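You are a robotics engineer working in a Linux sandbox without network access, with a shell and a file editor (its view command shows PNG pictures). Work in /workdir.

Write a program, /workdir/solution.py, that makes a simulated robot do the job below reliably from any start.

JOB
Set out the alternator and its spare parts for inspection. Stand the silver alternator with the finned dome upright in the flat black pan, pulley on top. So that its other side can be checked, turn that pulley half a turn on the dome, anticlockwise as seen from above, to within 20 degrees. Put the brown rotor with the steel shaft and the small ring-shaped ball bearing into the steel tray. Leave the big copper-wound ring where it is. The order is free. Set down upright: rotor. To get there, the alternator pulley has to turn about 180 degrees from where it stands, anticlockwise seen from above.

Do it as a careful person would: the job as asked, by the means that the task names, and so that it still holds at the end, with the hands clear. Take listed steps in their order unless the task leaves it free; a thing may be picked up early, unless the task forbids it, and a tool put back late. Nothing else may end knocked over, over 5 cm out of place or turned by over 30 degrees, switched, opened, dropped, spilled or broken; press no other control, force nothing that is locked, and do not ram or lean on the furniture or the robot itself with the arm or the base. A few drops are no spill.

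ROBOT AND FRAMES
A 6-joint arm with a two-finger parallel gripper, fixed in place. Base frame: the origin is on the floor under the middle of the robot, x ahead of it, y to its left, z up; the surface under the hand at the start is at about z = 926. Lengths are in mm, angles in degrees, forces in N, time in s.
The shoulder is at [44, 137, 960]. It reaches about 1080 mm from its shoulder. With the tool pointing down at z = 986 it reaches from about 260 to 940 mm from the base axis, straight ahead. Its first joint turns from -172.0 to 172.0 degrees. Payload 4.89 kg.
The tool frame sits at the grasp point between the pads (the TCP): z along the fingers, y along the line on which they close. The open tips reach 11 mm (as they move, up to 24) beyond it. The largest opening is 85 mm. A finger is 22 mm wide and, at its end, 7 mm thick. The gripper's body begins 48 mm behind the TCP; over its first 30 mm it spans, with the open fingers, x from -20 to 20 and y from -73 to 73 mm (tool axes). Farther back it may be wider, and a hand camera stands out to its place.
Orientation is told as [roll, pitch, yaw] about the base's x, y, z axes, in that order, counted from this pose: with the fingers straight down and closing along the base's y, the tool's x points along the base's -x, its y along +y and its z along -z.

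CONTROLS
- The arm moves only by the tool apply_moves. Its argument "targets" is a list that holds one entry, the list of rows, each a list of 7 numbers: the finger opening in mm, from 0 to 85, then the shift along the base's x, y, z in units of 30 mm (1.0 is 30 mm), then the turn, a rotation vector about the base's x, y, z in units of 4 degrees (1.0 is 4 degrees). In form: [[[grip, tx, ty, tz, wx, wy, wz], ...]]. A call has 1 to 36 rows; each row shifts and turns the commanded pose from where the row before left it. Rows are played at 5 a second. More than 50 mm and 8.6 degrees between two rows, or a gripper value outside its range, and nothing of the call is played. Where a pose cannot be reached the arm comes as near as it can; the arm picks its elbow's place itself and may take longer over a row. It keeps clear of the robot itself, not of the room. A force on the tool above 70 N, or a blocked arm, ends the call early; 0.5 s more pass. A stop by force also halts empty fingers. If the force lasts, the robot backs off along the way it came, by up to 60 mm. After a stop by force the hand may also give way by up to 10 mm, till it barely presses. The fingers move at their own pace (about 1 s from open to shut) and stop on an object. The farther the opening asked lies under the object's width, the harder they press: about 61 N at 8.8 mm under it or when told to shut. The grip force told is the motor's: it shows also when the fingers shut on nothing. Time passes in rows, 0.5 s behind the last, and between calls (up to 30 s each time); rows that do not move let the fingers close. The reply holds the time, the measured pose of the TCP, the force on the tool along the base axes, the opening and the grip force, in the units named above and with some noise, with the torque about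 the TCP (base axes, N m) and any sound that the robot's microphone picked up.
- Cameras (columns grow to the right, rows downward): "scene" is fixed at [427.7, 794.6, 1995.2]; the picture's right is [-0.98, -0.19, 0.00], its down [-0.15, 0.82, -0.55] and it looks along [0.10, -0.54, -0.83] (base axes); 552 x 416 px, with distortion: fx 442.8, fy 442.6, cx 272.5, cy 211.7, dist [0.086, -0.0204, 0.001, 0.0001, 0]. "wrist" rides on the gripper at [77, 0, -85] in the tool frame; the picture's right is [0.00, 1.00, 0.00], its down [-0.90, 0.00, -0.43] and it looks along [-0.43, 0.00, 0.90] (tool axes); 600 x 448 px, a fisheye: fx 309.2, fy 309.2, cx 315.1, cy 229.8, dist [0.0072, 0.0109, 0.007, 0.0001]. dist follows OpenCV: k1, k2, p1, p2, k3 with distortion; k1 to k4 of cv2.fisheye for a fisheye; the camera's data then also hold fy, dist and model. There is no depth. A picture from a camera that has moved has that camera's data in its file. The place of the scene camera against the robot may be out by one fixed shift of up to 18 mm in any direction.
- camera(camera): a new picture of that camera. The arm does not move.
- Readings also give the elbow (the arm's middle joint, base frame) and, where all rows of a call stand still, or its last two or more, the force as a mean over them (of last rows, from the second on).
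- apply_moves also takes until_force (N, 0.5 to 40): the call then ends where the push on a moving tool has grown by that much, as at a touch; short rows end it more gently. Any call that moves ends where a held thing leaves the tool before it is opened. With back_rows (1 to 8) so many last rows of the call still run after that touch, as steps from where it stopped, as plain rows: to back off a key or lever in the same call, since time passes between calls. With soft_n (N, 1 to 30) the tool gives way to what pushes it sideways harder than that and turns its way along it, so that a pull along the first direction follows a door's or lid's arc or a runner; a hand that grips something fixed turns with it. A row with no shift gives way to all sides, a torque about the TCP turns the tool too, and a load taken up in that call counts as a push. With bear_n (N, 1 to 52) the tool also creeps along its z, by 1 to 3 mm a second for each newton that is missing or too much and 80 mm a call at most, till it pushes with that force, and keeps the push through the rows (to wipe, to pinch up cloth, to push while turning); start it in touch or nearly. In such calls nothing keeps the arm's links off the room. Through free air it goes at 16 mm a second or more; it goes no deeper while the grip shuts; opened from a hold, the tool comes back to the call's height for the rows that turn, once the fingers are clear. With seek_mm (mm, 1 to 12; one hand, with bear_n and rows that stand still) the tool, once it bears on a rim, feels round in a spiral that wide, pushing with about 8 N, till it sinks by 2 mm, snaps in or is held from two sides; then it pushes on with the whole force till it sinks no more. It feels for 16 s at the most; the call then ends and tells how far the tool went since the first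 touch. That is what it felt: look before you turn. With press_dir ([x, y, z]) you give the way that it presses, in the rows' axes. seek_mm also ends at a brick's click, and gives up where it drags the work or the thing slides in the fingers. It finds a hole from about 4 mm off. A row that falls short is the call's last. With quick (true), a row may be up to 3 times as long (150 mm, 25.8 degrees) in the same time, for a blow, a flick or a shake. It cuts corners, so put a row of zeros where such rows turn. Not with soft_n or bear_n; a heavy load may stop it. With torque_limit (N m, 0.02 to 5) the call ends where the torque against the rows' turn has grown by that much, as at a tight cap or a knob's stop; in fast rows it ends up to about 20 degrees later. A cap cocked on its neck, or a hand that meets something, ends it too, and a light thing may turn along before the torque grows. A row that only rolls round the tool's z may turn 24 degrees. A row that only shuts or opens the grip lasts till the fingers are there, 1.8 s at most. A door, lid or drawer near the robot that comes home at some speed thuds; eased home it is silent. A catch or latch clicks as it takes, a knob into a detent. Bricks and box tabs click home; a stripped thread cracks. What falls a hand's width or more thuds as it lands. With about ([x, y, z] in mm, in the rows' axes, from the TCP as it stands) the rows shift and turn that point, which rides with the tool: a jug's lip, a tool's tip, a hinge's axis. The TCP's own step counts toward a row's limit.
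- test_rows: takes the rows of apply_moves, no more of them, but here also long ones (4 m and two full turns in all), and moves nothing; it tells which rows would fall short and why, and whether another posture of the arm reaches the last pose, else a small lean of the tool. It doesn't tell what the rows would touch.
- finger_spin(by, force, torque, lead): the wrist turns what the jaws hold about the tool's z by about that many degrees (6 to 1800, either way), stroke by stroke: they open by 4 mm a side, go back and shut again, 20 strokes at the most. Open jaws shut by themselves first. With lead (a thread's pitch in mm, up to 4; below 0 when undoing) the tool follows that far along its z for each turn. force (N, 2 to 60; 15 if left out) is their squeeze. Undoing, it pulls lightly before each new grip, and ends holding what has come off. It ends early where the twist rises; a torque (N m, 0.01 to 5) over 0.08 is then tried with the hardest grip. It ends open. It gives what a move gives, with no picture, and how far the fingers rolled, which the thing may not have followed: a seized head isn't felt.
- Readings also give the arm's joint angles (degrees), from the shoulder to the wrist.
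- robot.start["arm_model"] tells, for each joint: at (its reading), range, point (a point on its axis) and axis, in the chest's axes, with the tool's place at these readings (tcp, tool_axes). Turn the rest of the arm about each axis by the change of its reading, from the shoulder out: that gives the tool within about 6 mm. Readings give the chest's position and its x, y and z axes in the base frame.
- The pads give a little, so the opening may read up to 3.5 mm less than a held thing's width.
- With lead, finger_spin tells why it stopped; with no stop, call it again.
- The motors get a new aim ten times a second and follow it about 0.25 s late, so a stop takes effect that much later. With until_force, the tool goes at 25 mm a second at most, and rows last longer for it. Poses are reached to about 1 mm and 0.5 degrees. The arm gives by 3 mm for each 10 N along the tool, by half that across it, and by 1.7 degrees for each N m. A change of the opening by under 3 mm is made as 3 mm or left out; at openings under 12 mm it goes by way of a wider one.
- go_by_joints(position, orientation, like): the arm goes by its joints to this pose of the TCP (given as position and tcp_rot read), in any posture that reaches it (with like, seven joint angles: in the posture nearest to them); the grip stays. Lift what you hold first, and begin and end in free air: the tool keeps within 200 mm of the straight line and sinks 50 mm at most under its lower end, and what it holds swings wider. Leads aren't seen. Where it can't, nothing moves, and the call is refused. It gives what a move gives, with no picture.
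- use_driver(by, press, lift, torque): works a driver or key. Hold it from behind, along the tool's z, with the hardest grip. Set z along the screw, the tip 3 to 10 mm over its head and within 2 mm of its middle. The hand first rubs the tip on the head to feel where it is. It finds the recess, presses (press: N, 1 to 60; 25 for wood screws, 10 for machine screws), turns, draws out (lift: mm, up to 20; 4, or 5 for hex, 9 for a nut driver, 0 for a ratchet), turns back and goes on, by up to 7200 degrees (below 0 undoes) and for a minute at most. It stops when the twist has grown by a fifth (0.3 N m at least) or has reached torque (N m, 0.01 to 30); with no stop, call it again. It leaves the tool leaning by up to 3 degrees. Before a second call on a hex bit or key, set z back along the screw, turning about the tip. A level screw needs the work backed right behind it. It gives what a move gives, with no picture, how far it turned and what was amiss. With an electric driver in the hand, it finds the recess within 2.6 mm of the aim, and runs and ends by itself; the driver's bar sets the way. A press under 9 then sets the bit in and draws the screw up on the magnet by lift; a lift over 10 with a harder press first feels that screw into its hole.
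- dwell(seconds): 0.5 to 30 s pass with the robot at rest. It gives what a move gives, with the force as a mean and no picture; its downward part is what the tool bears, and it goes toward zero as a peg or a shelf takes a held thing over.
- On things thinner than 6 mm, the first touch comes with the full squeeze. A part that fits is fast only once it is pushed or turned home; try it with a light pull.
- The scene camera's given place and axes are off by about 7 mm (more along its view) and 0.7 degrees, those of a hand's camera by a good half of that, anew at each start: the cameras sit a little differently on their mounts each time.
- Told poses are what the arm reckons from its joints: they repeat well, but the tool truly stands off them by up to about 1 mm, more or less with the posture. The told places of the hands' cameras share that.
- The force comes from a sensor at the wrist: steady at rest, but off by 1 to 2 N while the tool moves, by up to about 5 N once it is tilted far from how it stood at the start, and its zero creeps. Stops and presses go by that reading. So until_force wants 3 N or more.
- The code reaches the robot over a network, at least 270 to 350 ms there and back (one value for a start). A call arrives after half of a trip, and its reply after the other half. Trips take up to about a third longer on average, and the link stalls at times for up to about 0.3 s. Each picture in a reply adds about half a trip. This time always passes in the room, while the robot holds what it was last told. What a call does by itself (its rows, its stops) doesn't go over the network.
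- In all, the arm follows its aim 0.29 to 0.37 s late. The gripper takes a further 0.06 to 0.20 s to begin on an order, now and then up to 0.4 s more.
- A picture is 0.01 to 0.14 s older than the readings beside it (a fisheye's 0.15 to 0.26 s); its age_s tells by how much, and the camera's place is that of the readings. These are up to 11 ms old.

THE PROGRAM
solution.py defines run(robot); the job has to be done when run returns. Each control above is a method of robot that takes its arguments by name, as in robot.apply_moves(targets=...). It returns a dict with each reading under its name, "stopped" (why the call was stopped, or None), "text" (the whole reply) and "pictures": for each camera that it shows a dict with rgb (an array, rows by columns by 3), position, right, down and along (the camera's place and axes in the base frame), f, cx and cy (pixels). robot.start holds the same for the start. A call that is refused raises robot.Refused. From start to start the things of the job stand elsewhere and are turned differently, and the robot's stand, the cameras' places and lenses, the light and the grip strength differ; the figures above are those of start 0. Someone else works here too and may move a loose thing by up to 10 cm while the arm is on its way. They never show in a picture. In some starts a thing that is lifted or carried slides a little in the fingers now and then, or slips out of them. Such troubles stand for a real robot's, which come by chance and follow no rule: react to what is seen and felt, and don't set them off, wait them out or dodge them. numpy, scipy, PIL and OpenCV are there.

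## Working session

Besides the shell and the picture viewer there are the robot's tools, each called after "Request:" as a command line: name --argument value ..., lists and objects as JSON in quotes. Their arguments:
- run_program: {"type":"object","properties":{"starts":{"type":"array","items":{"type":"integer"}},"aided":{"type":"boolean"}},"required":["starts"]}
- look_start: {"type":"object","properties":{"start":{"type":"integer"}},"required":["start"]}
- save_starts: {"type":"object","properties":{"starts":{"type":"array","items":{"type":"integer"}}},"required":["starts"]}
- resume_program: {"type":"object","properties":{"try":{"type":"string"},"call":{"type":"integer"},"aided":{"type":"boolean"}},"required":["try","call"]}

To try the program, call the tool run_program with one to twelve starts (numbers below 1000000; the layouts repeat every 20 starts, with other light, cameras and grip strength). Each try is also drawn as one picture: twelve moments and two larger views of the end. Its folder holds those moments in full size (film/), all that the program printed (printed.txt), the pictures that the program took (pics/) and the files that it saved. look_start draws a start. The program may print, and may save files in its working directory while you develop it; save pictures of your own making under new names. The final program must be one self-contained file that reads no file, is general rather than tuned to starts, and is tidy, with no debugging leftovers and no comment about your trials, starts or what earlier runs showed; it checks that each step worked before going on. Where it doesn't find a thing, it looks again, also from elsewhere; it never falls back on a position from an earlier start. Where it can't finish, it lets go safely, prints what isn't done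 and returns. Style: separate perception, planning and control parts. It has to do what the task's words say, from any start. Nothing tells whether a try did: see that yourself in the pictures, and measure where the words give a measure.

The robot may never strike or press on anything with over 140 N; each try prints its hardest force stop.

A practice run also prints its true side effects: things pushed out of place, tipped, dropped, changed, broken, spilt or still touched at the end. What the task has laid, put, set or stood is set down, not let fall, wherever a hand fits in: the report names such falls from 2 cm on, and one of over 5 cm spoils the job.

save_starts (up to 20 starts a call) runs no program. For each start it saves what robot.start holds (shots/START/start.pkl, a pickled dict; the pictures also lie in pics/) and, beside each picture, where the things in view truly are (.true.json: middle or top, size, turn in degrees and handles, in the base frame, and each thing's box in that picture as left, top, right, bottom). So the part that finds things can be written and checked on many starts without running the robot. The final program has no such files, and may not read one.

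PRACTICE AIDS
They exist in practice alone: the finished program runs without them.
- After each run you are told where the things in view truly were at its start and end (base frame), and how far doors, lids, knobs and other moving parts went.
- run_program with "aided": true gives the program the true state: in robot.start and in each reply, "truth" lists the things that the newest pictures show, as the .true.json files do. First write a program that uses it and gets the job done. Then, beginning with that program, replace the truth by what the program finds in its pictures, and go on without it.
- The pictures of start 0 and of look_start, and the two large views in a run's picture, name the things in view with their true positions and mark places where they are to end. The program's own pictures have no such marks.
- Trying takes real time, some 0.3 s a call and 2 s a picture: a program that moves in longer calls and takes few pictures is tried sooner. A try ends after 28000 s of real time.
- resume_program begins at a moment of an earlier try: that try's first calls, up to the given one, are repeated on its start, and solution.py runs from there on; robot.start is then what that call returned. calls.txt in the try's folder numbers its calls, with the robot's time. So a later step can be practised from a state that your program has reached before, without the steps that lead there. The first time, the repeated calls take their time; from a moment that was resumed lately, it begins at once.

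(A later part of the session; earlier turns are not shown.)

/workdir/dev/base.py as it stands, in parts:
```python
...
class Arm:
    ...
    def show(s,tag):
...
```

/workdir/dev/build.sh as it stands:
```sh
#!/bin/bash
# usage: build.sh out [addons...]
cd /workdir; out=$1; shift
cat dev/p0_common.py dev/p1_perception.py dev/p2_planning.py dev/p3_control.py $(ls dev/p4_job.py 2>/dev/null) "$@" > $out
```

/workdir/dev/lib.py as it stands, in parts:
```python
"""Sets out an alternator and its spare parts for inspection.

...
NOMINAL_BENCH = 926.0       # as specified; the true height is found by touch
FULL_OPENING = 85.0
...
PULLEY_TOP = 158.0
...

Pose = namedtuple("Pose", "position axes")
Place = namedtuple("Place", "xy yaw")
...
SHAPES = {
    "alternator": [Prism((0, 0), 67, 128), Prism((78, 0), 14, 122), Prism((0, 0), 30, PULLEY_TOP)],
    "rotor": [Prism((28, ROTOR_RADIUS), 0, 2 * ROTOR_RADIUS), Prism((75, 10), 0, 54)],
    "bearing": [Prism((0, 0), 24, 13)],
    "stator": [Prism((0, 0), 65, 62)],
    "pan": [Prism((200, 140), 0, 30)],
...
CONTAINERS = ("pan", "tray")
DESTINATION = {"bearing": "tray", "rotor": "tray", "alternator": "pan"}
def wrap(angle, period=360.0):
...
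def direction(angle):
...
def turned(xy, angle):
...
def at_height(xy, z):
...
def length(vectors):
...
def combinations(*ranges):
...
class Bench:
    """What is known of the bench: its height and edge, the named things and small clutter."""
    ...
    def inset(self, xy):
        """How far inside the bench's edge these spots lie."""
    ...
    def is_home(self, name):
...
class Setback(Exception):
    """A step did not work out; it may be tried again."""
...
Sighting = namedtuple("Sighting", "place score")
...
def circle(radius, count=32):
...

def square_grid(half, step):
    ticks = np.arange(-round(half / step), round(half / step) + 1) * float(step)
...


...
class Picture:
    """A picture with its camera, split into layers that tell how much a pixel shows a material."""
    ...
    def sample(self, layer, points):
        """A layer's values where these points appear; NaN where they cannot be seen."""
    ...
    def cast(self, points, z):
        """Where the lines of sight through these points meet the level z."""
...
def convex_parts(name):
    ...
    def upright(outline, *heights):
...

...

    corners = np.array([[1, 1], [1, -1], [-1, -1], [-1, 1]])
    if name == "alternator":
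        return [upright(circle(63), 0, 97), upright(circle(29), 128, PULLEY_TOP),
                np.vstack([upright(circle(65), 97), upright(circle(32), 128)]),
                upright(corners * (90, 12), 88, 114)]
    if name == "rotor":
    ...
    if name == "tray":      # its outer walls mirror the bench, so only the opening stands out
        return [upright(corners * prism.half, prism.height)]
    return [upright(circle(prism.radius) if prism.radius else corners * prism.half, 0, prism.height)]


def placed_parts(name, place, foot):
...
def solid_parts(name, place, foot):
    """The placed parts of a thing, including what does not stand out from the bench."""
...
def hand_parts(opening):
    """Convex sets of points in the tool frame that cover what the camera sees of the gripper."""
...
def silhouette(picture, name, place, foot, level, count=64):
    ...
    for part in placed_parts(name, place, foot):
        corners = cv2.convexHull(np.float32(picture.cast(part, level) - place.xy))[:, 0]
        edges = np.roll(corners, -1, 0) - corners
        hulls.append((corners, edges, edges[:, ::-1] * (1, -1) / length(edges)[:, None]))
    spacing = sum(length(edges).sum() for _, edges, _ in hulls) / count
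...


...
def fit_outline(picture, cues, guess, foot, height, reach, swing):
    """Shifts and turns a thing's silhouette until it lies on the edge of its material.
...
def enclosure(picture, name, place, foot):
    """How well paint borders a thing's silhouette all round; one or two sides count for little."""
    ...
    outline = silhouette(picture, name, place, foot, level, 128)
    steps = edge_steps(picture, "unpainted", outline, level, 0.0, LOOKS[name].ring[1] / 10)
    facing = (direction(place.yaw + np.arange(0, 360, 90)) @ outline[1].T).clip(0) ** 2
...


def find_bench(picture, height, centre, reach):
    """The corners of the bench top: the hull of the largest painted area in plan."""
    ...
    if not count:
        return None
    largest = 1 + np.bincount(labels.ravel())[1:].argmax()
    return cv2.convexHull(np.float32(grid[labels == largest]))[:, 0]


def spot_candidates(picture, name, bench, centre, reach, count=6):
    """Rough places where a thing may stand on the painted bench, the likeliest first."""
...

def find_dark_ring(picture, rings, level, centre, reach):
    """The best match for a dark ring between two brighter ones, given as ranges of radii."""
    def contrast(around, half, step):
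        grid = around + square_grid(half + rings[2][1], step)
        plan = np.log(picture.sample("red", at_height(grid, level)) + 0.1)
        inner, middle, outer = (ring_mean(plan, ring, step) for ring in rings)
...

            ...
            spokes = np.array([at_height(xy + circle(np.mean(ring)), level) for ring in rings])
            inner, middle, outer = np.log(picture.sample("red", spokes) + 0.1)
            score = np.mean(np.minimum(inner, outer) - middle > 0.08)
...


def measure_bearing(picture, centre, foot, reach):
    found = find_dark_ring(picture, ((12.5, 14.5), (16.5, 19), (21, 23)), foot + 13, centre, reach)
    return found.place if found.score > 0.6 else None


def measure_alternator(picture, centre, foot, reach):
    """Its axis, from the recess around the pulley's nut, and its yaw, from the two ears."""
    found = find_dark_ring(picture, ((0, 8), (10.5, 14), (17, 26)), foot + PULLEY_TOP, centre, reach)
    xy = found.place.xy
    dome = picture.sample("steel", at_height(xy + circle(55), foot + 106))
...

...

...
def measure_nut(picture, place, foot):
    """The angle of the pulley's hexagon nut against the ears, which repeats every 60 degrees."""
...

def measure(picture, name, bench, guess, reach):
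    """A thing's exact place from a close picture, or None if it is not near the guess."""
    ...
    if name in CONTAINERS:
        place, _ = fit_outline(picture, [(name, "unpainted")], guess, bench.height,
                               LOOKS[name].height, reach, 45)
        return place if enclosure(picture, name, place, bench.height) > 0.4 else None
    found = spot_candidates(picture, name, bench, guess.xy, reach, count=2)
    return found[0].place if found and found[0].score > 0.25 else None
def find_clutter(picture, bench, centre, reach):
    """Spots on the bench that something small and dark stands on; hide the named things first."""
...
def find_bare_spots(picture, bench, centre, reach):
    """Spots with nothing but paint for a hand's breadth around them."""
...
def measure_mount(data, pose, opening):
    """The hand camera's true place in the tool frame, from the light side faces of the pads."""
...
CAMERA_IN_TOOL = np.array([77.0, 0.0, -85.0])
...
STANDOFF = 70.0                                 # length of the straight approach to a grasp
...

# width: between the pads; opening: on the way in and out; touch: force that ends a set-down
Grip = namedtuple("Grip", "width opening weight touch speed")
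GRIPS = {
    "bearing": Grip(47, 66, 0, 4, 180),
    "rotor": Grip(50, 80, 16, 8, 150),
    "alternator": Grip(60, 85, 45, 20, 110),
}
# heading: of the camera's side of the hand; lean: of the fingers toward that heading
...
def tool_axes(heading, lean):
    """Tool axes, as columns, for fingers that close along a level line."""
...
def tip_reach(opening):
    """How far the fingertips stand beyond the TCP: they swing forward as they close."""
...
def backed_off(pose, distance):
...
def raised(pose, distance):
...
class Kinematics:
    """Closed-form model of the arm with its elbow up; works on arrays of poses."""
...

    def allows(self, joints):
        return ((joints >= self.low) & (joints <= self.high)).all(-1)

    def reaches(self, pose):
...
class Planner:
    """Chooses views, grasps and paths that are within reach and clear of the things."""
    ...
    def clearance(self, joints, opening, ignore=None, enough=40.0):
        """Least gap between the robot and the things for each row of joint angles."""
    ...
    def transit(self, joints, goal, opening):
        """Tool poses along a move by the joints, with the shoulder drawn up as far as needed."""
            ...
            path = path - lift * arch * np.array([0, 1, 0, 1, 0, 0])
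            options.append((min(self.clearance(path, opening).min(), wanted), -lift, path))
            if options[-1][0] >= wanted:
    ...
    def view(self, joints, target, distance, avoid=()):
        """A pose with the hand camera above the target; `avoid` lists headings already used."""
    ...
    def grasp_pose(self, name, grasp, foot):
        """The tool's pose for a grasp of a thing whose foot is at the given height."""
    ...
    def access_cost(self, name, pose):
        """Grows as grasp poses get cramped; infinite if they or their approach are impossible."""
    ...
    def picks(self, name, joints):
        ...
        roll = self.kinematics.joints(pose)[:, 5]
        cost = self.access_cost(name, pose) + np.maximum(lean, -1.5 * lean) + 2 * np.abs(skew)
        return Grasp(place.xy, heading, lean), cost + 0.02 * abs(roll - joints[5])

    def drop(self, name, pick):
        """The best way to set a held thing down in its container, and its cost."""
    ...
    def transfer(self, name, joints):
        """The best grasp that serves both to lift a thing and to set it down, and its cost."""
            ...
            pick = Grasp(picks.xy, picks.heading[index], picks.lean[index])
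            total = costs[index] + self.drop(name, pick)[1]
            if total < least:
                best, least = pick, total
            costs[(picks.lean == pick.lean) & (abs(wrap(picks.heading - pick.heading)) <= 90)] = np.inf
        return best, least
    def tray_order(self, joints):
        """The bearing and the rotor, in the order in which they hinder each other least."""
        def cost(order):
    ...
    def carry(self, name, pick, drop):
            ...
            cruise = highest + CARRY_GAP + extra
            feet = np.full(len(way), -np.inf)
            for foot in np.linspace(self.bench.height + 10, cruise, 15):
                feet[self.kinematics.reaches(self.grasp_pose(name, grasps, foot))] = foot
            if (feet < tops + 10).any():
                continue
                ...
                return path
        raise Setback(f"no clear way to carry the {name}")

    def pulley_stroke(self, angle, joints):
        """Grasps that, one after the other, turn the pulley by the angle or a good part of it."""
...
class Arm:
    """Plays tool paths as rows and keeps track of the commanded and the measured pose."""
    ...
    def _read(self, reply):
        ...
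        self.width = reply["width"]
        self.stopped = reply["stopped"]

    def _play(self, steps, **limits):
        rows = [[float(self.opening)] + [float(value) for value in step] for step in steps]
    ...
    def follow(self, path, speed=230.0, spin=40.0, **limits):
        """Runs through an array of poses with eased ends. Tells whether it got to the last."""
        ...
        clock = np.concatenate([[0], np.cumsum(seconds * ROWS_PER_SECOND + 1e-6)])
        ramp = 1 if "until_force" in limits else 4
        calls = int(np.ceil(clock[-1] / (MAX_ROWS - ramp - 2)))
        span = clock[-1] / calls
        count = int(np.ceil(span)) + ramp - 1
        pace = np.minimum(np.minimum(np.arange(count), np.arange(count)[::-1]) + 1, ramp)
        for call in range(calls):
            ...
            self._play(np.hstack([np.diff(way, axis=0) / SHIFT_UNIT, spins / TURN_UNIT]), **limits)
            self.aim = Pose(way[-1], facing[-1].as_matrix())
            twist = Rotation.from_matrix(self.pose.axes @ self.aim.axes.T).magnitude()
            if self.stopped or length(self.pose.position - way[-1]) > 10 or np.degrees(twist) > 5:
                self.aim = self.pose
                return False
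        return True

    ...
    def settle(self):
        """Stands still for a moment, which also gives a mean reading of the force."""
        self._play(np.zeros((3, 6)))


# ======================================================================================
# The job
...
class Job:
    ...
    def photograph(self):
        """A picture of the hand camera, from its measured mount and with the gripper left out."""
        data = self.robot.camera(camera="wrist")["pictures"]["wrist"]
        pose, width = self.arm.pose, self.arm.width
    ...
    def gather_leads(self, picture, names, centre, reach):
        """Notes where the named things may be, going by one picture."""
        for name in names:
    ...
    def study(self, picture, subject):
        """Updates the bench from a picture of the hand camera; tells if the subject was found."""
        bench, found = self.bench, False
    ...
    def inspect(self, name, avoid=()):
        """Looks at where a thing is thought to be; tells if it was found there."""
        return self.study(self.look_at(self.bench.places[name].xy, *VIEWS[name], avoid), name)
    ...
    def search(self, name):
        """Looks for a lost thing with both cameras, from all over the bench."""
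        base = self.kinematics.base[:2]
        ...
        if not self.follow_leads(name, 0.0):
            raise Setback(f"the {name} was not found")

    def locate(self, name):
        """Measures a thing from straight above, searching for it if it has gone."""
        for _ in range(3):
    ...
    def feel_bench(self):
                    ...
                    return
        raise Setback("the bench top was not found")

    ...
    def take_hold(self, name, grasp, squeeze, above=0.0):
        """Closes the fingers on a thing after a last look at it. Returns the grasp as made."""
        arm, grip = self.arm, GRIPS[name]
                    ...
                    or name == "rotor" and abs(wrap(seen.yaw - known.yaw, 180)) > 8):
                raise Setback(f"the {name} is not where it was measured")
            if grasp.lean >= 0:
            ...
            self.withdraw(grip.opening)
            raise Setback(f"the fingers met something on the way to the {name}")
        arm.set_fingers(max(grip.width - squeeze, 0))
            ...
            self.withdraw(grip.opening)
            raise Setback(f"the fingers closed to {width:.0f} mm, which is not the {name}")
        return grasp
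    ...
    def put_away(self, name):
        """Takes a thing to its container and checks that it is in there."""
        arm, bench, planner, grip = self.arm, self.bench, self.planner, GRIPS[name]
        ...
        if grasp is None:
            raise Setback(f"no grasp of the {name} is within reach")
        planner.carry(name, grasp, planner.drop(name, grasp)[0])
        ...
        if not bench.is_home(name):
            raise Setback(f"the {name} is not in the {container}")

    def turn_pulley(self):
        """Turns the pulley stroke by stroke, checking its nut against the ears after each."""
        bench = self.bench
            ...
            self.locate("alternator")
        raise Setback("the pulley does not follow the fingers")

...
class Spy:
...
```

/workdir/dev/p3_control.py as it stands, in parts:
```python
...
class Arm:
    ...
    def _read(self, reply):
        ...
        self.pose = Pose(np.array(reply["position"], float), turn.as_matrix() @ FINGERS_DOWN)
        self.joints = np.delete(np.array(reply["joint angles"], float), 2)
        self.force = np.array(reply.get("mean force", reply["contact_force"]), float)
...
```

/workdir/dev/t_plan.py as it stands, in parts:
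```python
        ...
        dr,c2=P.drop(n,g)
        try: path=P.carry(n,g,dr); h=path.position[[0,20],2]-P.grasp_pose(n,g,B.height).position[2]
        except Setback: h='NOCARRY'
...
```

```bash
cd /workdir && python - <<'E'
import re
def sub(f,a,b,n=1):
    s=open(f).read(); assert s.count(a)>=1,(f,a); open(f,'w').write(s.replace(a,b) if n==0 else s.replace(a,b,n))
f='dev/p1_perception.py'
sub(f,'''def square_grid(half, step):''','''def rectangle(half):
    ring = circle(1.0, 24)
    return half * ring / np.abs(ring).max(-1, keepdims=True)


def square_grid(half, step):''')
sub(f,'''    corners = np.array([[1, 1], [1, -1], [-1, -1], [-1, 1]])
''','')
sub(f,'corners * (90, 12)','rectangle((90, 12))')
sub(f,'''        return [upright(corners * prism.half, prism.height)]
    return [upright(circle(prism.radius) if prism.radius else corners * prism.half, 0, prism.height)]''','''        return [upright(rectangle(prism.half), prism.height)]
    outline = circle(prism.radius) if prism.radius else rectangle(prism.half)
    return [upright(outline, 0, prism.height)]''')
sub(f,'''        corners = cv2.convexHull(np.float32(picture.cast(part, level) - place.xy))[:, 0]
''','''        corners = cv2.convexHull(np.float32(picture.cast(part, level) - place.xy))
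        corners = cv2.approxPolyDP(corners, 0.02, True)[:, 0]
''')
sub(f,'LOOKS[name].ring[1] / 10','LOOKS[name].ring[1] / 7')
sub(f,'def find_dark_ring(picture, rings, level','def find_dark_ring(picture, layer, rings, level')
sub(f,'np.log(picture.sample("red", at_height(grid, level)) + 0.1)','np.log(picture.sample(layer, at_height(grid, level)) + 0.1)')
sub(f,'np.log(picture.sample("red", spokes) + 0.1)','np.log(picture.sample(layer, spokes) + 0.1)')
sub(f,'''    found = find_dark_ring(picture, ((12.5, 14.5), (16.5, 19), (21, 23)), foot + 13, centre, reach)
    return found.place if found.score > 0.6 else None
''','''    """By its dark seal between bright races or, if these look dull, against what it lies on."""
    for layer, rings, height in (("red", ((12.5, 14.5), (16.5, 19), (21, 23)), 13),
                                 ("blue", ((5, 11), (13, 23), (25, 31)), 9)):
        found = find_dark_ring(picture, layer, rings, foot + height, centre, reach)
        if found.score > 0.6:
            return found.place
    return None
''')
sub(f,'''    found = find_dark_ring(picture, ((0, 8), (10.5, 14), (17, 26)), foot + PULLEY_TOP, centre, reach)
''','''    rings = ((0, 8), (10.5, 14), (17, 26))
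    found = find_dark_ring(picture, "red", rings, foot + PULLEY_TOP, centre, reach)
''')
sub(f,'''def measure(picture, name, bench, guess, reach):''','''def fit_container(picture, name, guess, foot, reach):
    cues = [(name, "unpainted"), (name, "dark" if name == "pan" else "unpainted")]
    return fit_outline(picture, cues, guess, foot, LOOKS[name].height, reach, 0.3 * reach)


def measure_container(picture, name, guess, foot, reach):
    place, _ = fit_container(picture, name, guess, foot, reach)
    floor = place.xy + turned(0.7 * rectangle(SHAPES[name][0].half), place.yaw)
    material = picture.sample("dark" if name == "pan" else "steel", at_height(floor, foot))
    found = np.nan_to_num(material).mean() > 0.3 and enclosure(picture, name, place, foot) > 0.33
    return place if found else None


def measure(picture, name, bench, guess, reach):''')
sub(f,'''        place, _ = fit_outline(picture, [(name, "unpainted")], guess, bench.height,
                               LOOKS[name].height, reach, 45)
        return place if enclosure(picture, name, place, bench.height) > 0.4 else None
''','''        return measure_container(picture, name, guess, bench.height, reach)
''')

f='dev/p2_planning.py'
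sub(f,'''# width: between the pads; opening: on the way in and out; touch: force that ends a set-down
Grip = namedtuple("Grip", "width opening weight touch speed")
GRIPS = {
    "bearing": Grip(47, 66, 0, 4, 180),
    "rotor": Grip(50, 80, 16, 8, 150),
    "alternator": Grip(60, 85, 45, 20, 110),
}''','''# width: between the pads; opening: on the way in and out; lift: takes up the arm's give and frees
# the thing from the bench; touch: the force that ends a set-down
Grip = namedtuple("Grip", "width opening weight lift touch speed")
GRIPS = {
    "bearing": Grip(47, 66, 0, 10, 4, 180),
    "rotor": Grip(50, 80, 16, 18, 8, 150),
    "alternator": Grip(60, 85, 45, 36, 20, 110),
}''')
sub(f,'''    def allows(self, joints):
        return ((joints >= self.low) & (joints <= self.high)).all(-1)
''','''    @staticmethod
    def mast_limit(joints):
        """How far right the first joint may turn before the arm meets the mast on the stand."""
        shoulder, slope = joints[..., 1], joints[..., 1] + joints[..., 2]
        pole = np.interp(shoulder, (-10, 0, 10, 20, 40, 60), (-104, -111, -111, -106, -112, -140))
        head = np.interp(slope, (64, 80, 90), (-70, -103, -113)) - 1.2 * np.maximum(shoulder, 0)
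        return np.maximum(pole, head)

    def allows(self, joints):
        within = ((joints >= self.low) & (joints <= self.high)).all(-1)
        return within & (joints[..., 0] >= self.mast_limit(joints))
''')
sub(f,'''            options.append((min(self.clearance(path, opening)''','''            path[:, 0] = np.maximum(path[:, 0], self.kinematics.mast_limit(path))
            options.append((min(self.clearance(path, opening)''')
sub(f,'''        cost = self.access_cost(name, pose) + np.maximum(lean, -1.5 * lean) + 2 * np.abs(skew)
''','''        cost = self.access_cost(name, pose) + np.maximum(lean, -1.5 * lean) + 2 * np.abs(skew)
        cost[~self.kinematics.reaches(raised(pose, GRIPS[name].lift))] = np.inf
''')
sub(f,'''            total = costs[index] + self.drop(name, pick)[1]
            if total < least:
                best, least = pick, total
''','''            drop, cost = self.drop(name, pick)
            if costs[index] + cost < least and self.carry(name, pick, drop):
                best, least = pick, costs[index] + cost
''')
sub(f,'''        raise Setback(f"no clear way to carry the {name}")
''','''        return None
''')
sub(f,'''            feet = np.full(len(way), -np.inf)
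            for foot in np.linspace(self.bench.height + 10, cruise, 15):
                feet[self.kinematics.reaches(self.grasp_pose(name, grasps, foot))] = foot
''','''            levels = np.linspace(self.bench.height + 10, cruise, 15)[:, None]
            reached = self.kinematics.reaches(self.grasp_pose(name, grasps, levels))
            feet = np.where(reached, levels, -np.inf).max(0)
''')

f='dev/p3_control.py'
sub(f,'''        self.stopped = reply["stopped"]
''','''        self.stopped = reply["stopped"]
        self.fell_short = "out of reach" in reply.get("text", "")
''')
sub(f,'''            self.aim = Pose(way[-1], facing[-1].as_matrix())
            twist = Rotation.from_matrix(self.pose.axes @ self.aim.axes.T).magnitude()
            if self.stopped or length(self.pose.position - way[-1]) > 10 or np.degrees(twist) > 5:
                self.aim = self.pose
                return False
''','''            if self.stopped or self.fell_short:
                self.aim = self.pose
                return False
            self.aim = Pose(way[-1], facing[-1].as_matrix())
''')
sub(f,'''        self._play(np.zeros((3, 6)))
''','''        self._play(np.zeros((3, 6)))
        if length(self.force) < 6:      # the arm gives under a load
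            self.aim = self.pose
''')
sub(f,'ramp = 1 if','easing = 1 if'); sub(f,'MAX_ROWS - ramp - 2','MAX_ROWS - easing - 2'); sub(f,'+ ramp - 1','+ easing - 1'); sub(f,'+ 1, ramp)','+ 1, easing)')
E
cat > dev/p4_job.py <<'E'
# ======================================================================================
# The job
# ======================================================================================

PULLEY_TURN = 180.0
PULLEY_TOLERANCE = 7.0
MOVED_REACH = 150.0         # how far from its last known place a thing is looked for
ROUNDS = 3                  # over all steps, each with a check of the whole bench at its end
ATTEMPTS = 3                # at a step in each round
# For each thing: the height that the camera aims at, and from how far.
VIEWS = {"stator": (30, 400), "pan": (30, 430), "tray": (40, 330),
         "alternator": (PULLEY_TOP, 210), "rotor": (45, 280), "bearing": (13, 260)}
STEPS = {"bearing": "putting the bearing into the tray", "rotor": "putting the rotor into the tray",
         "alternator": "standing the alternator in the pan", "pulley": "turning the pulley"}


class Scout:
    """Takes the hand camera about and keeps the model of the bench up to date."""

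    def __init__(self, robot, arm, planner):
        self.robot, self.arm, self.planner, self.bench = robot, arm, planner, planner.bench
        self.base = planner.kinematics.base[:2]
        self.mounts = []            # measured places of the hand camera in the tool frame
        self.leads = {name: [] for name in LOOKS}
        self.vain_searches = dict.fromkeys(LOOKS, 0)
        self.nut_at_start = None
        self.pulley_turn = 0.0

    def travel(self, pose):
        """Takes the empty hand to a pose; tells if it got all the way."""
        arrived = self.arm.follow(self.planner.transit(self.arm.joints, pose, FULL_OPENING))
        if self.arm.stopped:
            reason = self.arm.stopped
            self.arm.move(raised(self.arm.pose, 60), speed=25, until_force=30)
            raise Setback(f"the arm was {reason}")
        self.arm.settle()
        return arrived

    def photograph(self):
        """A picture of the hand camera, from its measured mount and with the gripper left out."""
        data = self.robot.camera(camera="wrist")["pictures"]["wrist"]
        pose, width = self.arm.pose, self.arm.width
        if len(self.mounts) < 3 and width > FULL_OPENING - 2:
            mount = measure_mount(data, pose, width)
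            if mount is not None:
                self.mounts.append(mount)
        mount = np.median(self.mounts, 0) if self.mounts else CAMERA_IN_TOOL
        picture = Picture(data, pose.position + pose.axes @ mount - data["position"])
        for part in hand_parts(width):
            picture.hide(pose.position + part @ pose.axes.T, margin=3)
        return picture

    def look_at(self, xy, height, distance, avoid=()):
        target = at_height(xy, self.bench.height + height)
        self.arm.opening = FULL_OPENING
        self.travel(self.planner.view(self.arm.joints, target, distance, avoid))
        return self.photograph()

    def hide(self, picture, name):
        if name in self.bench.places:
            for part in solid_parts(name, self.bench.places[name], self.bench.foot(name)):
                picture.hide(part, margin=5)

    def gather_leads(self, picture, names, centre, reach):
        """Notes where the named things may be, going by one picture."""
        for name in names:
            found = spot_candidates(picture, name, self.bench, centre, reach)
            self.leads[name] += [lead for lead in found if lead.score > 0.04]
            self.leads[name].sort(key=lambda lead: -lead.score)
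            if found and found[0].score > 0.15:
                for part in placed_parts(name, found[0].place, self.bench.height):
                    picture.hide(part)

    def shows_well(self, picture, name):
        height, distance = VIEWS[name]
        middle = at_height(self.bench.places[name].xy, self.bench.height + height)
        sight = middle - picture.position
        rim = middle + at_height(circle(LOOKS[name].ring[1]), 0.0)
        return (length(sight) < min(distance + 200, -1.4 * sight[2])
                and np.isfinite(picture.sample("red", rim)).all())

    def study(self, picture, subject):
        """Updates the bench from a picture of the hand camera; tells if the subject was found."""
        bench, found = self.bench, False
        for name in (name for name in LOOKS if name in bench.places):
            known = bench.places[name]
            if name == subject or self.shows_well(picture, name):
                place = measure(picture, name, bench, known, MOVED_REACH)
                if place and (name in (subject, "stator") or length(place.xy - known.xy) > 15):
                    bench.places[name] = place
                    found = found or name == subject
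            if found and name == subject == "alternator":
                self.note_nut(picture)
            if name not in CONTAINERS:
                self.hide(picture, name)
        for name in CONTAINERS:
            self.hide(picture, name)
        self.note_clutter(picture, bench.places[subject].xy)
        return found

    def note_clutter(self, picture, centre):
        bench = self.bench
        reach, old = 0.7 * (picture.position[2] - bench.height), bench.clutter
        if len(old):
            unseen = np.isnan(picture.sample("red", at_height(old, bench.height + 20)))
            old = old[unseen | (length(old - centre) >= reach)]
        bench.clutter = np.vstack([old, find_clutter(picture, bench, centre, reach)])

    def note_nut(self, picture):
        """Corrects the reckoned turn of the pulley by its nut, if that is seen from above."""
        place, foot = self.bench.places["alternator"], self.bench.foot("alternator")
        sight = picture.position - at_height(place.xy, foot + PULLEY_TOP)
        if length(sight[:2]) < 0.7 * sight[2]:
            angle = measure_nut(picture, place, foot)
            if self.nut_at_start is None:
                self.nut_at_start = angle - self.pulley_turn
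            self.pulley_turn += wrap(angle - self.nut_at_start - self.pulley_turn, 60)

    def inspect(self, name, avoid=()):
        """Looks at where a thing is thought to be; tells if it was found there."""
        try:
            return self.study(self.look_at(self.bench.places[name].xy, *VIEWS[name], avoid), name)
        except Setback:
            return False

    def follow_leads(self, name, least_score):
        known = self.bench.places.get(name)
        for _ in range(3):
            leads = self.leads[name]
            if not leads or leads[0].score < least_score:
                break
            self.bench.places[name] = place = leads[0].place
            self.leads[name] = [lead for lead in leads if length(lead.place.xy - place.xy) > 50]
            if self.inspect(name):
                return True
            del self.bench.places[name]
        if known:
            self.bench.places[name] = known
        return False

    def search(self, name):
        """Looks for a lost thing with both cameras, from all over the bench."""
        scene = Picture(self.robot.camera(camera="scene")["pictures"]["scene"])
        self.leads[name] = []
        self.gather_leads(scene, LOOKS, self.base, 1250)
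        last = self.bench.places.get(name, Place(self.arm.pose.position[:2], 0.0)).xy
        spots = last + square_grid(1500, 250).reshape(-1, 2)
        spots = spots[(self.bench.inset(spots) > 0) & (abs(length(spots - self.base) - 720) < 420)]
        for spot in spots[np.argsort(length(spots - last))][:16]:
            if self.follow_leads(name, 0.2):
                return True
            with suppress(Setback):
                picture = self.look_at(spot, 0, 450)
                if name in DESTINATION:
                    self.hide(picture, "stator")
                    place = measure(picture, name, self.bench, Place(spot, 0.0), 300)
                    self.leads[name] += [Sighting(place, 1.0)] if place else []
                self.gather_leads(picture, [name], spot, 450)
        return self.follow_leads(name, 0.0)

    def locate(self, name):
        """Measures a thing from straight above, searching for it if it has gone."""
        for _ in range(3):
            before = self.bench.places.get(name)
            if not (before and (self.inspect(name) or self.inspect(name, [self.arm.heading]))
                    or self.vain_searches[name] < 2 and self.search(name)):
                self.vain_searches[name] += 1
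                raise Setback(f"the {name} was not found")
            self.vain_searches[name] = 0
            if before and length(self.bench.places[name].xy - before.xy) < 50:
                return

    def touch_bench(self, centre):
        """The height at which the closed fingertips meet a bare spot near the centre."""
        arm, bench, kinematics = self.arm, self.bench, self.planner.kinematics
        picture = self.look_at(centre, 0, 430)
        spots = find_bare_spots(picture, bench, centre, 350)
        self.gather_leads(picture, LOOKS, centre, 450)
        spot, turn = combinations(np.arange(0, len(spots), 7), (0, -40, 40))
        above = Pose(at_height(spots[spot], bench.height + 60), tool_axes(arm.heading + turn, 0))
        joints = kinematics.joints(above)
        usable = (kinematics.allows(joints) & kinematics.reaches(raised(above, 60))
                  & (self.planner.clearance(joints, 0) > 35))
        if not usable.any():
            raise Setback("no bare spot is within reach")
        best = np.where(usable, length(joints - arm.joints), np.inf).argmin()
        above = Pose(above.position[best], above.axes[best])
        arm.opening = 0
        self.travel(raised(above, 60))
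        arm.move(raised(above, -65), speed=22, until_force=5)
        touched = arm.stopped
        arm.settle()
        height = arm.pose.position[2] - tip_reach(0)
        arm.move(raised(above, 60), speed=120)
        if not touched or abs(height - NOMINAL_BENCH) > 25:
            raise Setback("the fingers did not meet the bench")
        return height

    def feel_bench(self):
        """Finds the bench's height: the lower of two touches, as one may meet a flat thing."""
        heights = []
        centres = [place.xy for place in self.bench.places.values()]
        for centre in centres + [self.base + 650 * direction(angle) for angle in (-30, 20, -80)]:
            with suppress(Setback):
                heights.append(self.touch_bench(centre))
            if len(heights) == 2:
                self.bench.height = min(heights)
                return
        raise Setback("the bench top was not found")

    def survey(self):
        """Finds the bench and the things on it."""
        bench, scene = self.bench, Picture(self.robot.start["pictures"]["scene"])
        bench.corners = find_bench(scene, bench.height, self.base, 1400)
        self.gather_leads(scene, LOOKS, self.base, 1250)
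        bench.places = {name: leads[0].place for name, leads in self.leads.items() if leads}
        self.feel_bench()
        bench.places = {name: leads[0].place for name, leads in self.leads.items() if leads}
        for name in ("pan", "alternator", "rotor", "stator", "bearing", "tray"):
            with suppress(Setback):
                self.locate(name)


class Job:
    """Carries out the steps, checks each of them and repeats those that did not work."""

    def __init__(self, robot):
        self.failures = (Setback, robot.Refused)
        self.arm = Arm(robot)
        self.bench = Bench()
        self.planner = Planner(Kinematics(robot.start), self.bench)
        self.scout = Scout(robot, self.arm, self.planner)
        self.held = None

    def withdraw(self, opening):
        """Lets go and backs away along the fingers."""
        self.arm.set_fingers(opening)
        self.held = None
        self.arm.move(backed_off(self.arm.pose, STANDOFF), speed=100)

    def take_hold(self, name, grasp, squeeze, above=0.0):
        """Closes the fingers on a thing after a last look at it. Returns the grasp as made."""
        arm, grip = self.arm, GRIPS[name]
        known, foot = self.bench.places[name], self.bench.foot(name) + above
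        if not self.scout.travel(backed_off(self.planner.grasp_pose(name, grasp, foot), STANDOFF)):
            raise Setback(f"the arm fell short of the {name}")
        picture = self.scout.photograph()
        self.scout.hide(picture, "stator")
        seen = measure(picture, name, self.bench, known, 60)
        if grasp.lean > -12 or seen:
            if (not seen or length(seen.xy - known.xy) > 8
                    or name == "rotor" and abs(wrap(seen.yaw - known.yaw, 180)) > 8):
                raise Setback(f"the {name} is not where it was measured")
            if grasp.lean >= 0:
                grasp = grasp._replace(xy=(known.xy + seen.xy) / 2)
        arm.opening = grip.opening
        if not arm.move(self.planner.grasp_pose(name, grasp, foot), speed=25, until_force=10):
            self.withdraw(grip.opening)
            raise Setback(f"the fingers met something on the way to the {name}")
        arm.set_fingers(max(grip.width - squeeze, 0))
        if not -4 < arm.width - grip.width < 8:
            width = arm.width
            self.withdraw(grip.opening)
            raise Setback(f"the fingers closed to {width:.0f} mm, which is not the {name}")
        return grasp

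    def track(self, grasp):
        """Moves the held thing along with the hand in the model. Returns the grasp as it now is."""
        name, arm = self.held, self.arm
        now = grasp._replace(heading=arm.heading)
        shift = arm.pose.position - self.planner.grasp_pose(name, now, 0.0).position
        now = now._replace(xy=now.xy + shift[:2])
        yaw = self.bench.places[name].yaw + now.heading - grasp.heading
        self.bench.places[name] = Place(now.xy, yaw)
        if arm.width < GRIPS[name].width - 8:
            raise Setback(f"the {name} slipped out of the fingers")
        return now

    def carry(self, grasp, goal):
        name = self.held
        path = goal and self.planner.carry(name, grasp, goal)
        if not path:
            raise Setback(f"there is no clear way for the {name}")
        arrived = self.arm.follow(path, speed=GRIPS[name].speed, spin=GRIPS[name].speed / 5)
        self.arm.settle()
        grasp = self.track(grasp)
        if not arrived:
            raise Setback(f"the {name} was held up on its way")
        return grasp

    def container_moved(self):
        """Looks past the held thing at its container, and follows that if it has been moved."""
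        bench, name = self.bench, DESTINATION[self.held]
        picture, known = self.scout.photograph(), bench.places[name]
        near, far = (fit_container(picture, name, known, bench.height, reach)
                     for reach in (12, MOVED_REACH))
        moved = far.score > 1.3 * near.score + 0.1
        if moved:
            bench.places[name] = far.place
        return moved

    def lower(self):
        """Lowers the held thing until it bears on something."""
        depth = self.arm.aim.position[2] - self.bench.height
        self.arm.move(raised(self.arm.aim, -depth), speed=20, until_force=GRIPS[self.held].touch)

    def deliver(self, grasp):
        """Takes the held thing over its container and lowers it onto the floor there."""
        name = self.held
        for _ in range(3):
            grasp = self.carry(grasp, self.planner.drop(name, grasp)[0])
            if not self.container_moved():
                break
        self.lower()
        grasp = self.track(grasp)
        standing = self.planner.grasp_pose(name, grasp, self.bench.foot(name))
        if self.arm.pose.position[2] > standing.position[2] + 20:
            raise Setback(f"the {name} met something above the {DESTINATION[name]}'s floor")

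    def put_away(self, name):
        """Takes a thing to its container and checks that it is in there."""
        arm, grip, container = self.arm, GRIPS[name], DESTINATION[name]
        self.scout.locate(container)
        self.scout.locate(name)
        if self.bench.is_home(name):
            return
        grasp, _ = self.planner.transfer(name, arm.joints)
        if grasp is None:
            raise Setback(f"no grasp of the {name} is within reach")
        unloaded = arm.force[2]
        grasp = self.take_hold(name, grasp, squeeze=grip.width)
        self.held = name
        arm.move(raised(arm.aim, grip.lift), speed=30)
        arm.settle()
        grasp = self.track(grasp)
        if grip.weight and unloaded - arm.force[2] < 0.5 * grip.weight:
            raise Setback(f"the {name} does not hang in the fingers")
        try:
            self.deliver(grasp)
        except Setback:
            self.carry(self.track(grasp), grasp)
            raise
        self.withdraw(grip.opening)
        self.scout.locate(name)
        if not self.bench.is_home(name):
            raise Setback(f"the {name} is not in the {container}")

    def turn_pulley(self):
        """Turns the pulley stroke by stroke, checking its nut against the ears after each."""
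        arm, scout = self.arm, self.scout
        for _ in range(8):
            scout.locate("alternator")
            if self.is_done("pulley"):
                return
            stroke = self.planner.pulley_stroke(PULLEY_TURN - scout.pulley_turn, arm.joints)
            first = stroke._replace(heading=stroke.heading[0])
            stroke = stroke._replace(xy=self.take_hold("alternator", first, squeeze=7, above=2).xy)
            foot = self.bench.foot("alternator")
            arm.follow(self.planner.grasp_pose("alternator", stroke, foot + 2), spin=30)
            halfway = stroke.heading.mean()
            scout.pulley_turn += halfway + wrap(arm.heading - halfway) - first.heading
            self.withdraw(FULL_OPENING)
        raise Setback("the pulley does not follow the fingers")

    def is_done(self, step):
        if step == "pulley":
            return abs(PULLEY_TURN - self.scout.pulley_turn) < PULLEY_TOLERANCE
        seen = all(name in self.bench.places and not self.scout.vain_searches[name]
                   for name in (step, DESTINATION[step]))
        return seen and self.bench.is_home(step)

    def attempt(self, step):
        """Tries a step once; if it fails, whatever is held is set down and let go."""
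        try:
            if step != "pulley":
                self.put_away(step)
            elif self.is_done("alternator"):
                self.turn_pulley()
        except self.failures as failure:
            print(f"Setback in {STEPS[step]}: {failure}.")
            if self.held:
                if self.arm.width > GRIPS[self.held].width - 15:
                    self.lower()
                self.withdraw(GRIPS[self.held].opening)

    def work(self):
        self.scout.survey()
        steps = self.planner.tray_order(self.arm.joints) + ["alternator", "pulley"]
        for _ in range(ROUNDS):
            for step, _ in product(steps, range(ATTEMPTS)):
                if not self.is_done(step):
                    self.attempt(step)
            for name in ("tray", "bearing", "rotor", "alternator", "pan"):
                with suppress(Setback):
                    self.scout.locate(name)
            if all(map(self.is_done, steps)):
                return

    def run(self):
        try:
            self.work()
        except self.failures as failure:
            print(f"Stopped: {failure}.")
        undone = [text for step, text in STEPS.items() if not self.is_done(step)]
        print(f"Not done: {', '.join(undone)}." if undone else "All is set out.")


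def run(robot):
    Job(robot).run()
E
cat > dev/dbgrun.py <<'E'
def run(robot):
    spy = Spy(robot); job = Job(spy); sc = job.scout
    import builtins
    globals()['print'] = lambda *a, **k: builtins.print(*a, **k) if 'file' in k else (builtins.print('PRINT', *a, file=spy.f), builtins.print(*a))
    def trace(obj, name, show):
        f = getattr(obj, name)
        def g(*a, **k):
            r = f(*a, **k); spy.log('   >>', name, show(a, r)); return r
        setattr(obj, name, g)
    def err(n):
        t = spy.T.get(NAMES[n]); p = job.bench.places[n]
        return (p.xy, round(float(p.yaw), 1)) + (('ERR', p.xy - np.array(t.get('centre', t.get('top')))[:2]) if t else ())
    trace(sc, 'study', lambda a, r: (a[1], r, a[1] and err(a[1]), len(job.bench.clutter), round(float(sc.pulley_turn), 1)))
    trace(sc, 'feel_bench', lambda a, r: (job.bench.height, spy.T.get('alternator', {}).get('foot_top_z'), sc.mounts))
    trace(sc, 'search', lambda a, r: (a, r))
    trace(job, 'container_moved', lambda a, r: r)
    trace(job, 'take_hold', lambda a, r: (a[0], r))
    trace(job.planner, 'transfer', lambda a, r: (a[0], r, pickle.dump((vars(job.bench) | dict(places={k: tuple(v) for k, v in job.bench.places.items()}), job.arm.joints), open('b%03d.pkl' % spy.n, 'wb'))))
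    try: job.run()
    except Exception: spy.log(traceback.format_exc()); raise
E
sed -i "s/try: path=P.carry(n,g,dr); h=/try: path=P.carry(n,g,dr); h=/" dev/t_plan.py; sed -i 's/\[:110\]/[:200]/' dev/dbg.py
dev/build.sh dev/lib.py dev/dbg.py; (python dev/t_plan.py > /tmp/plan.txt 2>&1 &) ; python dev/t_scene.py; cat /tmp/plan.txt
```

```text
2 alternator 783 47 [ 245.1 1146.8] 0.17 [320.4 718.3] 0.13 [372.7  59.6] 0.08
10 bearing 143 0 [738.4  35.6] 0.08 [ 376.3 -660. ] 0.04 [ 527.8 -750.7] 0.02
12 bearing 399 0 [1011.5   17.8] 0.05 [1036.4   35.6] 0.05 [937.2 354.8] 0.04
20 alternator 18 7 [384.7 341.3] 0.17 [  461.5 -1088.7] 0.14 [  464.3 -1084.7] 0.12
42 bearing 795 0 [  479.6 -1101.3] 0.26 [ 772.8 -515.9] 0.03 [1118.7 -460.2] 0.02
47 bearing 773 0 [1090.  -541.8] 0.12 [1083.  -602.9] 0.09 [856.2  49.8] 0.06
2.273418664932251
stator min [0.   0.   0.33 0.  ] med [0.   0.   0.74 0.02] max [37.27  0.    0.91  0.08]
pan min [3.77 0.06 0.3  0.01] med [13.49  0.41  0.49  0.05] max [44.97  1.75  0.93  0.17]
tray min [2.3  0.   0.17 0.05] med [14.84  0.62  0.54  0.08] max [60.48  2.5   0.95  0.28]
alternator min [1.12 0.12 0.17 0.02] med [20.26  3.25  0.69  0.07] max [782.93  85.     0.96   0.25]
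rotor min [1.88 0.   0.12 0.  ] med [14.68  1.12  0.32  0.  ] max [47.17 15.    0.68  0.06]
bearing min [1.33 0.   0.05 0.02] med [19.07  0.    0.54  0.06] max [794.82   0.     1.44   0.2 ]
0 | bea lean 0 c 0 1 [-67.   0.] [56. 56.] | rot lean 33 c 34 13 [25.  0.] [56. 56.] | alt lean 15 c 17 7 [-70.  15.] [46. 46.] | st -20 90.0 9.3
1 | bea lean 0 c 0 2 [-67.   0.] [56. 56.] | rot lean 15 c 20 4 [17. -0.] [33. 56.] | alt lean 27 c 30 1 [-0.  0.] [38.3 46. ] | st 0 180.0 6.0
2 | bea lean 0 c 1 2 [67. -0.] [56. 56.] | rot lean 9 c 12 2 [-8.  0.] [56. 56.] | alt lean 0 c 0 4 [56. 15.] [46. 46.] | st -5 90.0 4.8
3 | bea lean 6 c 7 1 [-67.   0.] [56. 56.] | rot lean 12 c 13 4 [17.  0.] [52.7 56. ] | alt lean 15 c 16 1 [0. 0.] [43.4 46. ] | st 0 180.0 4.1
4 | bea lean 0 c 0 1 [-67.   0.] [56. 56.] | rot lean 30 c 37 2 [17. -0.] [19.9 56. ] | alt lean 39 c 41 1 [-0.  0.] [40.9 46. ] | st 0 180.0 6.3
5 | bea lean 0 c 0 2 [-67.   0.] [56. 56.] | rot lean 6 c 6 3 [8. 0.] [56. 56.] | alt lean 0 c 0 5 [84. 15.] [46. 46.] | st 0 180.0 3.2
6 | bea lean 0 c 0 2 [-67.   0.] [56. 56.] | rot lean 15 c 19 1 [ 8. -0.] [56. 56.] | alt lean 33 c 36 0 [0. 0.] [40.9 46. ] | st 0 180.0 3.7
7 | bea lean 9 c 11 4 [67.  9.] [56. 56.] | rot lean 12 c 14 1 [-17.  -0.] [56. 56.] | alt lean 18 c 20 0 [-0.  0.] [35.7 46. ] | st 0 180.0 3.9
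8 | bea lean 0 c 0 1 [67.  0.] [56. 56.] | rot lean 9 c 10 7 [-8.  0.] [56. 56.] | alt lean 0 c 0 3 [-42. -15.] [46. 46.] | st 0 180.0 6.6
9 | bea lean 0 c 0 1 [-67.   0.] [56. 56.] | rot lean 24 c 30 1 [17. -0.] [39.6 56. ] | alt lean 27 c 29 0 [-0.  0.] [43.4 46. ] | st 0 180.0 7.4
10 | bea lean 0 c 1 2 [-67.  -0.] [56. 56.] | rot lean 0 c 1 1 [ 8. -0.] [56. 56.] | alt lean 51 c 55 0 [-0.  0.] [46. 46.] | st 0 180.0 4.4
11 | bea lean 0 c 0 2 [-67.   0.] [56. 56.] | rot lean 0 c 2 1 [8. 0.] [56. 56.] | alt lean 12 c 14 0 [0. 0.] [46. 46.] | st 0 180.0 3.2
12 | bea lean 0 c 0 4 [-67.  -0.] [78. 78.] | rot lean -3 c 5 1 [ 8. -0.] [56. 56.] | alt lean 51 c 56 0 [-0.  0.] [46. 46.] | st 0 180.0 4.3
13 | bea lean 0 c 0 1 [-67.   0.] [56. 56.] | rot lean 0 c 0 4 [17. -0.] [56. 56.] | alt lean 15 c 16 0 [-0.  0.] [43.4 46. ] | st 0 180.0 7.6
14 bearing NONE | rot lean 0 c 1 0 [ 0. -0.] [56. 56.] | alt lean 33 c 36 0 [-0.  0.] [43.4 46. ] | st 0 180.0 0.4
15 | bea lean 21 c 26 3 [59.  0.] [56. 56.] | rot lean 9 c 11 6 [-17.   0.] [52.7 56. ] | alt lean 30 c 32 0 [0. 0.] [46. 46.] | st 0 180.0 2.4
16 | bea lean 12 c 14 4 [67.  9.] [52.7 56. ] | rot lean 9 c 14 2 [-17.   0.] [56. 56.] | alt lean 36 c 38 1 [0. 0.] [46. 46.] | st 0 180.0 4.2
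17 | bea lean 6 c 7 1 [-67.   0.] [56. 56.] | rot lean 36 c 52 3 [17.  0.] [56. 56.] | alt lean 21 c 22 1 [-0.  0.] [40.9 46. ] | st 0 180.0 6.1
18 | bea lean 30 c 33 2 [67.  9.] [56. 56.] | rot lean 0 c 0 1 [-8. -0.] [56. 56.] | alt lean 39 c 43 0 [0. 0.] [46. 46.] | st 0 180.0 5.4
19 | bea lean 36 c 43 1 [ 67. -18.] [52.7 56. ] | rot lean 6 c 8 1 [-8. -0.] [56. 56.] | alt lean 39 c 44 0 [-0.  0.] [46. 46.] | st 0 180.0 4.2
```

```bash
cd /workdir && python - <<'E'
f='dev/p3_control.py'; s=open(f).read()
s=s.replace('''        self.joints = np.delete''','''        self.heading = bearing_of(self.pose.axes[:, 0])
        self.joints = np.delete'''); open(f,'w').write(s)
E
dev/build.sh solution.py dev/dbg.py dev/dbgrun.py
```

```text
(no output)
```

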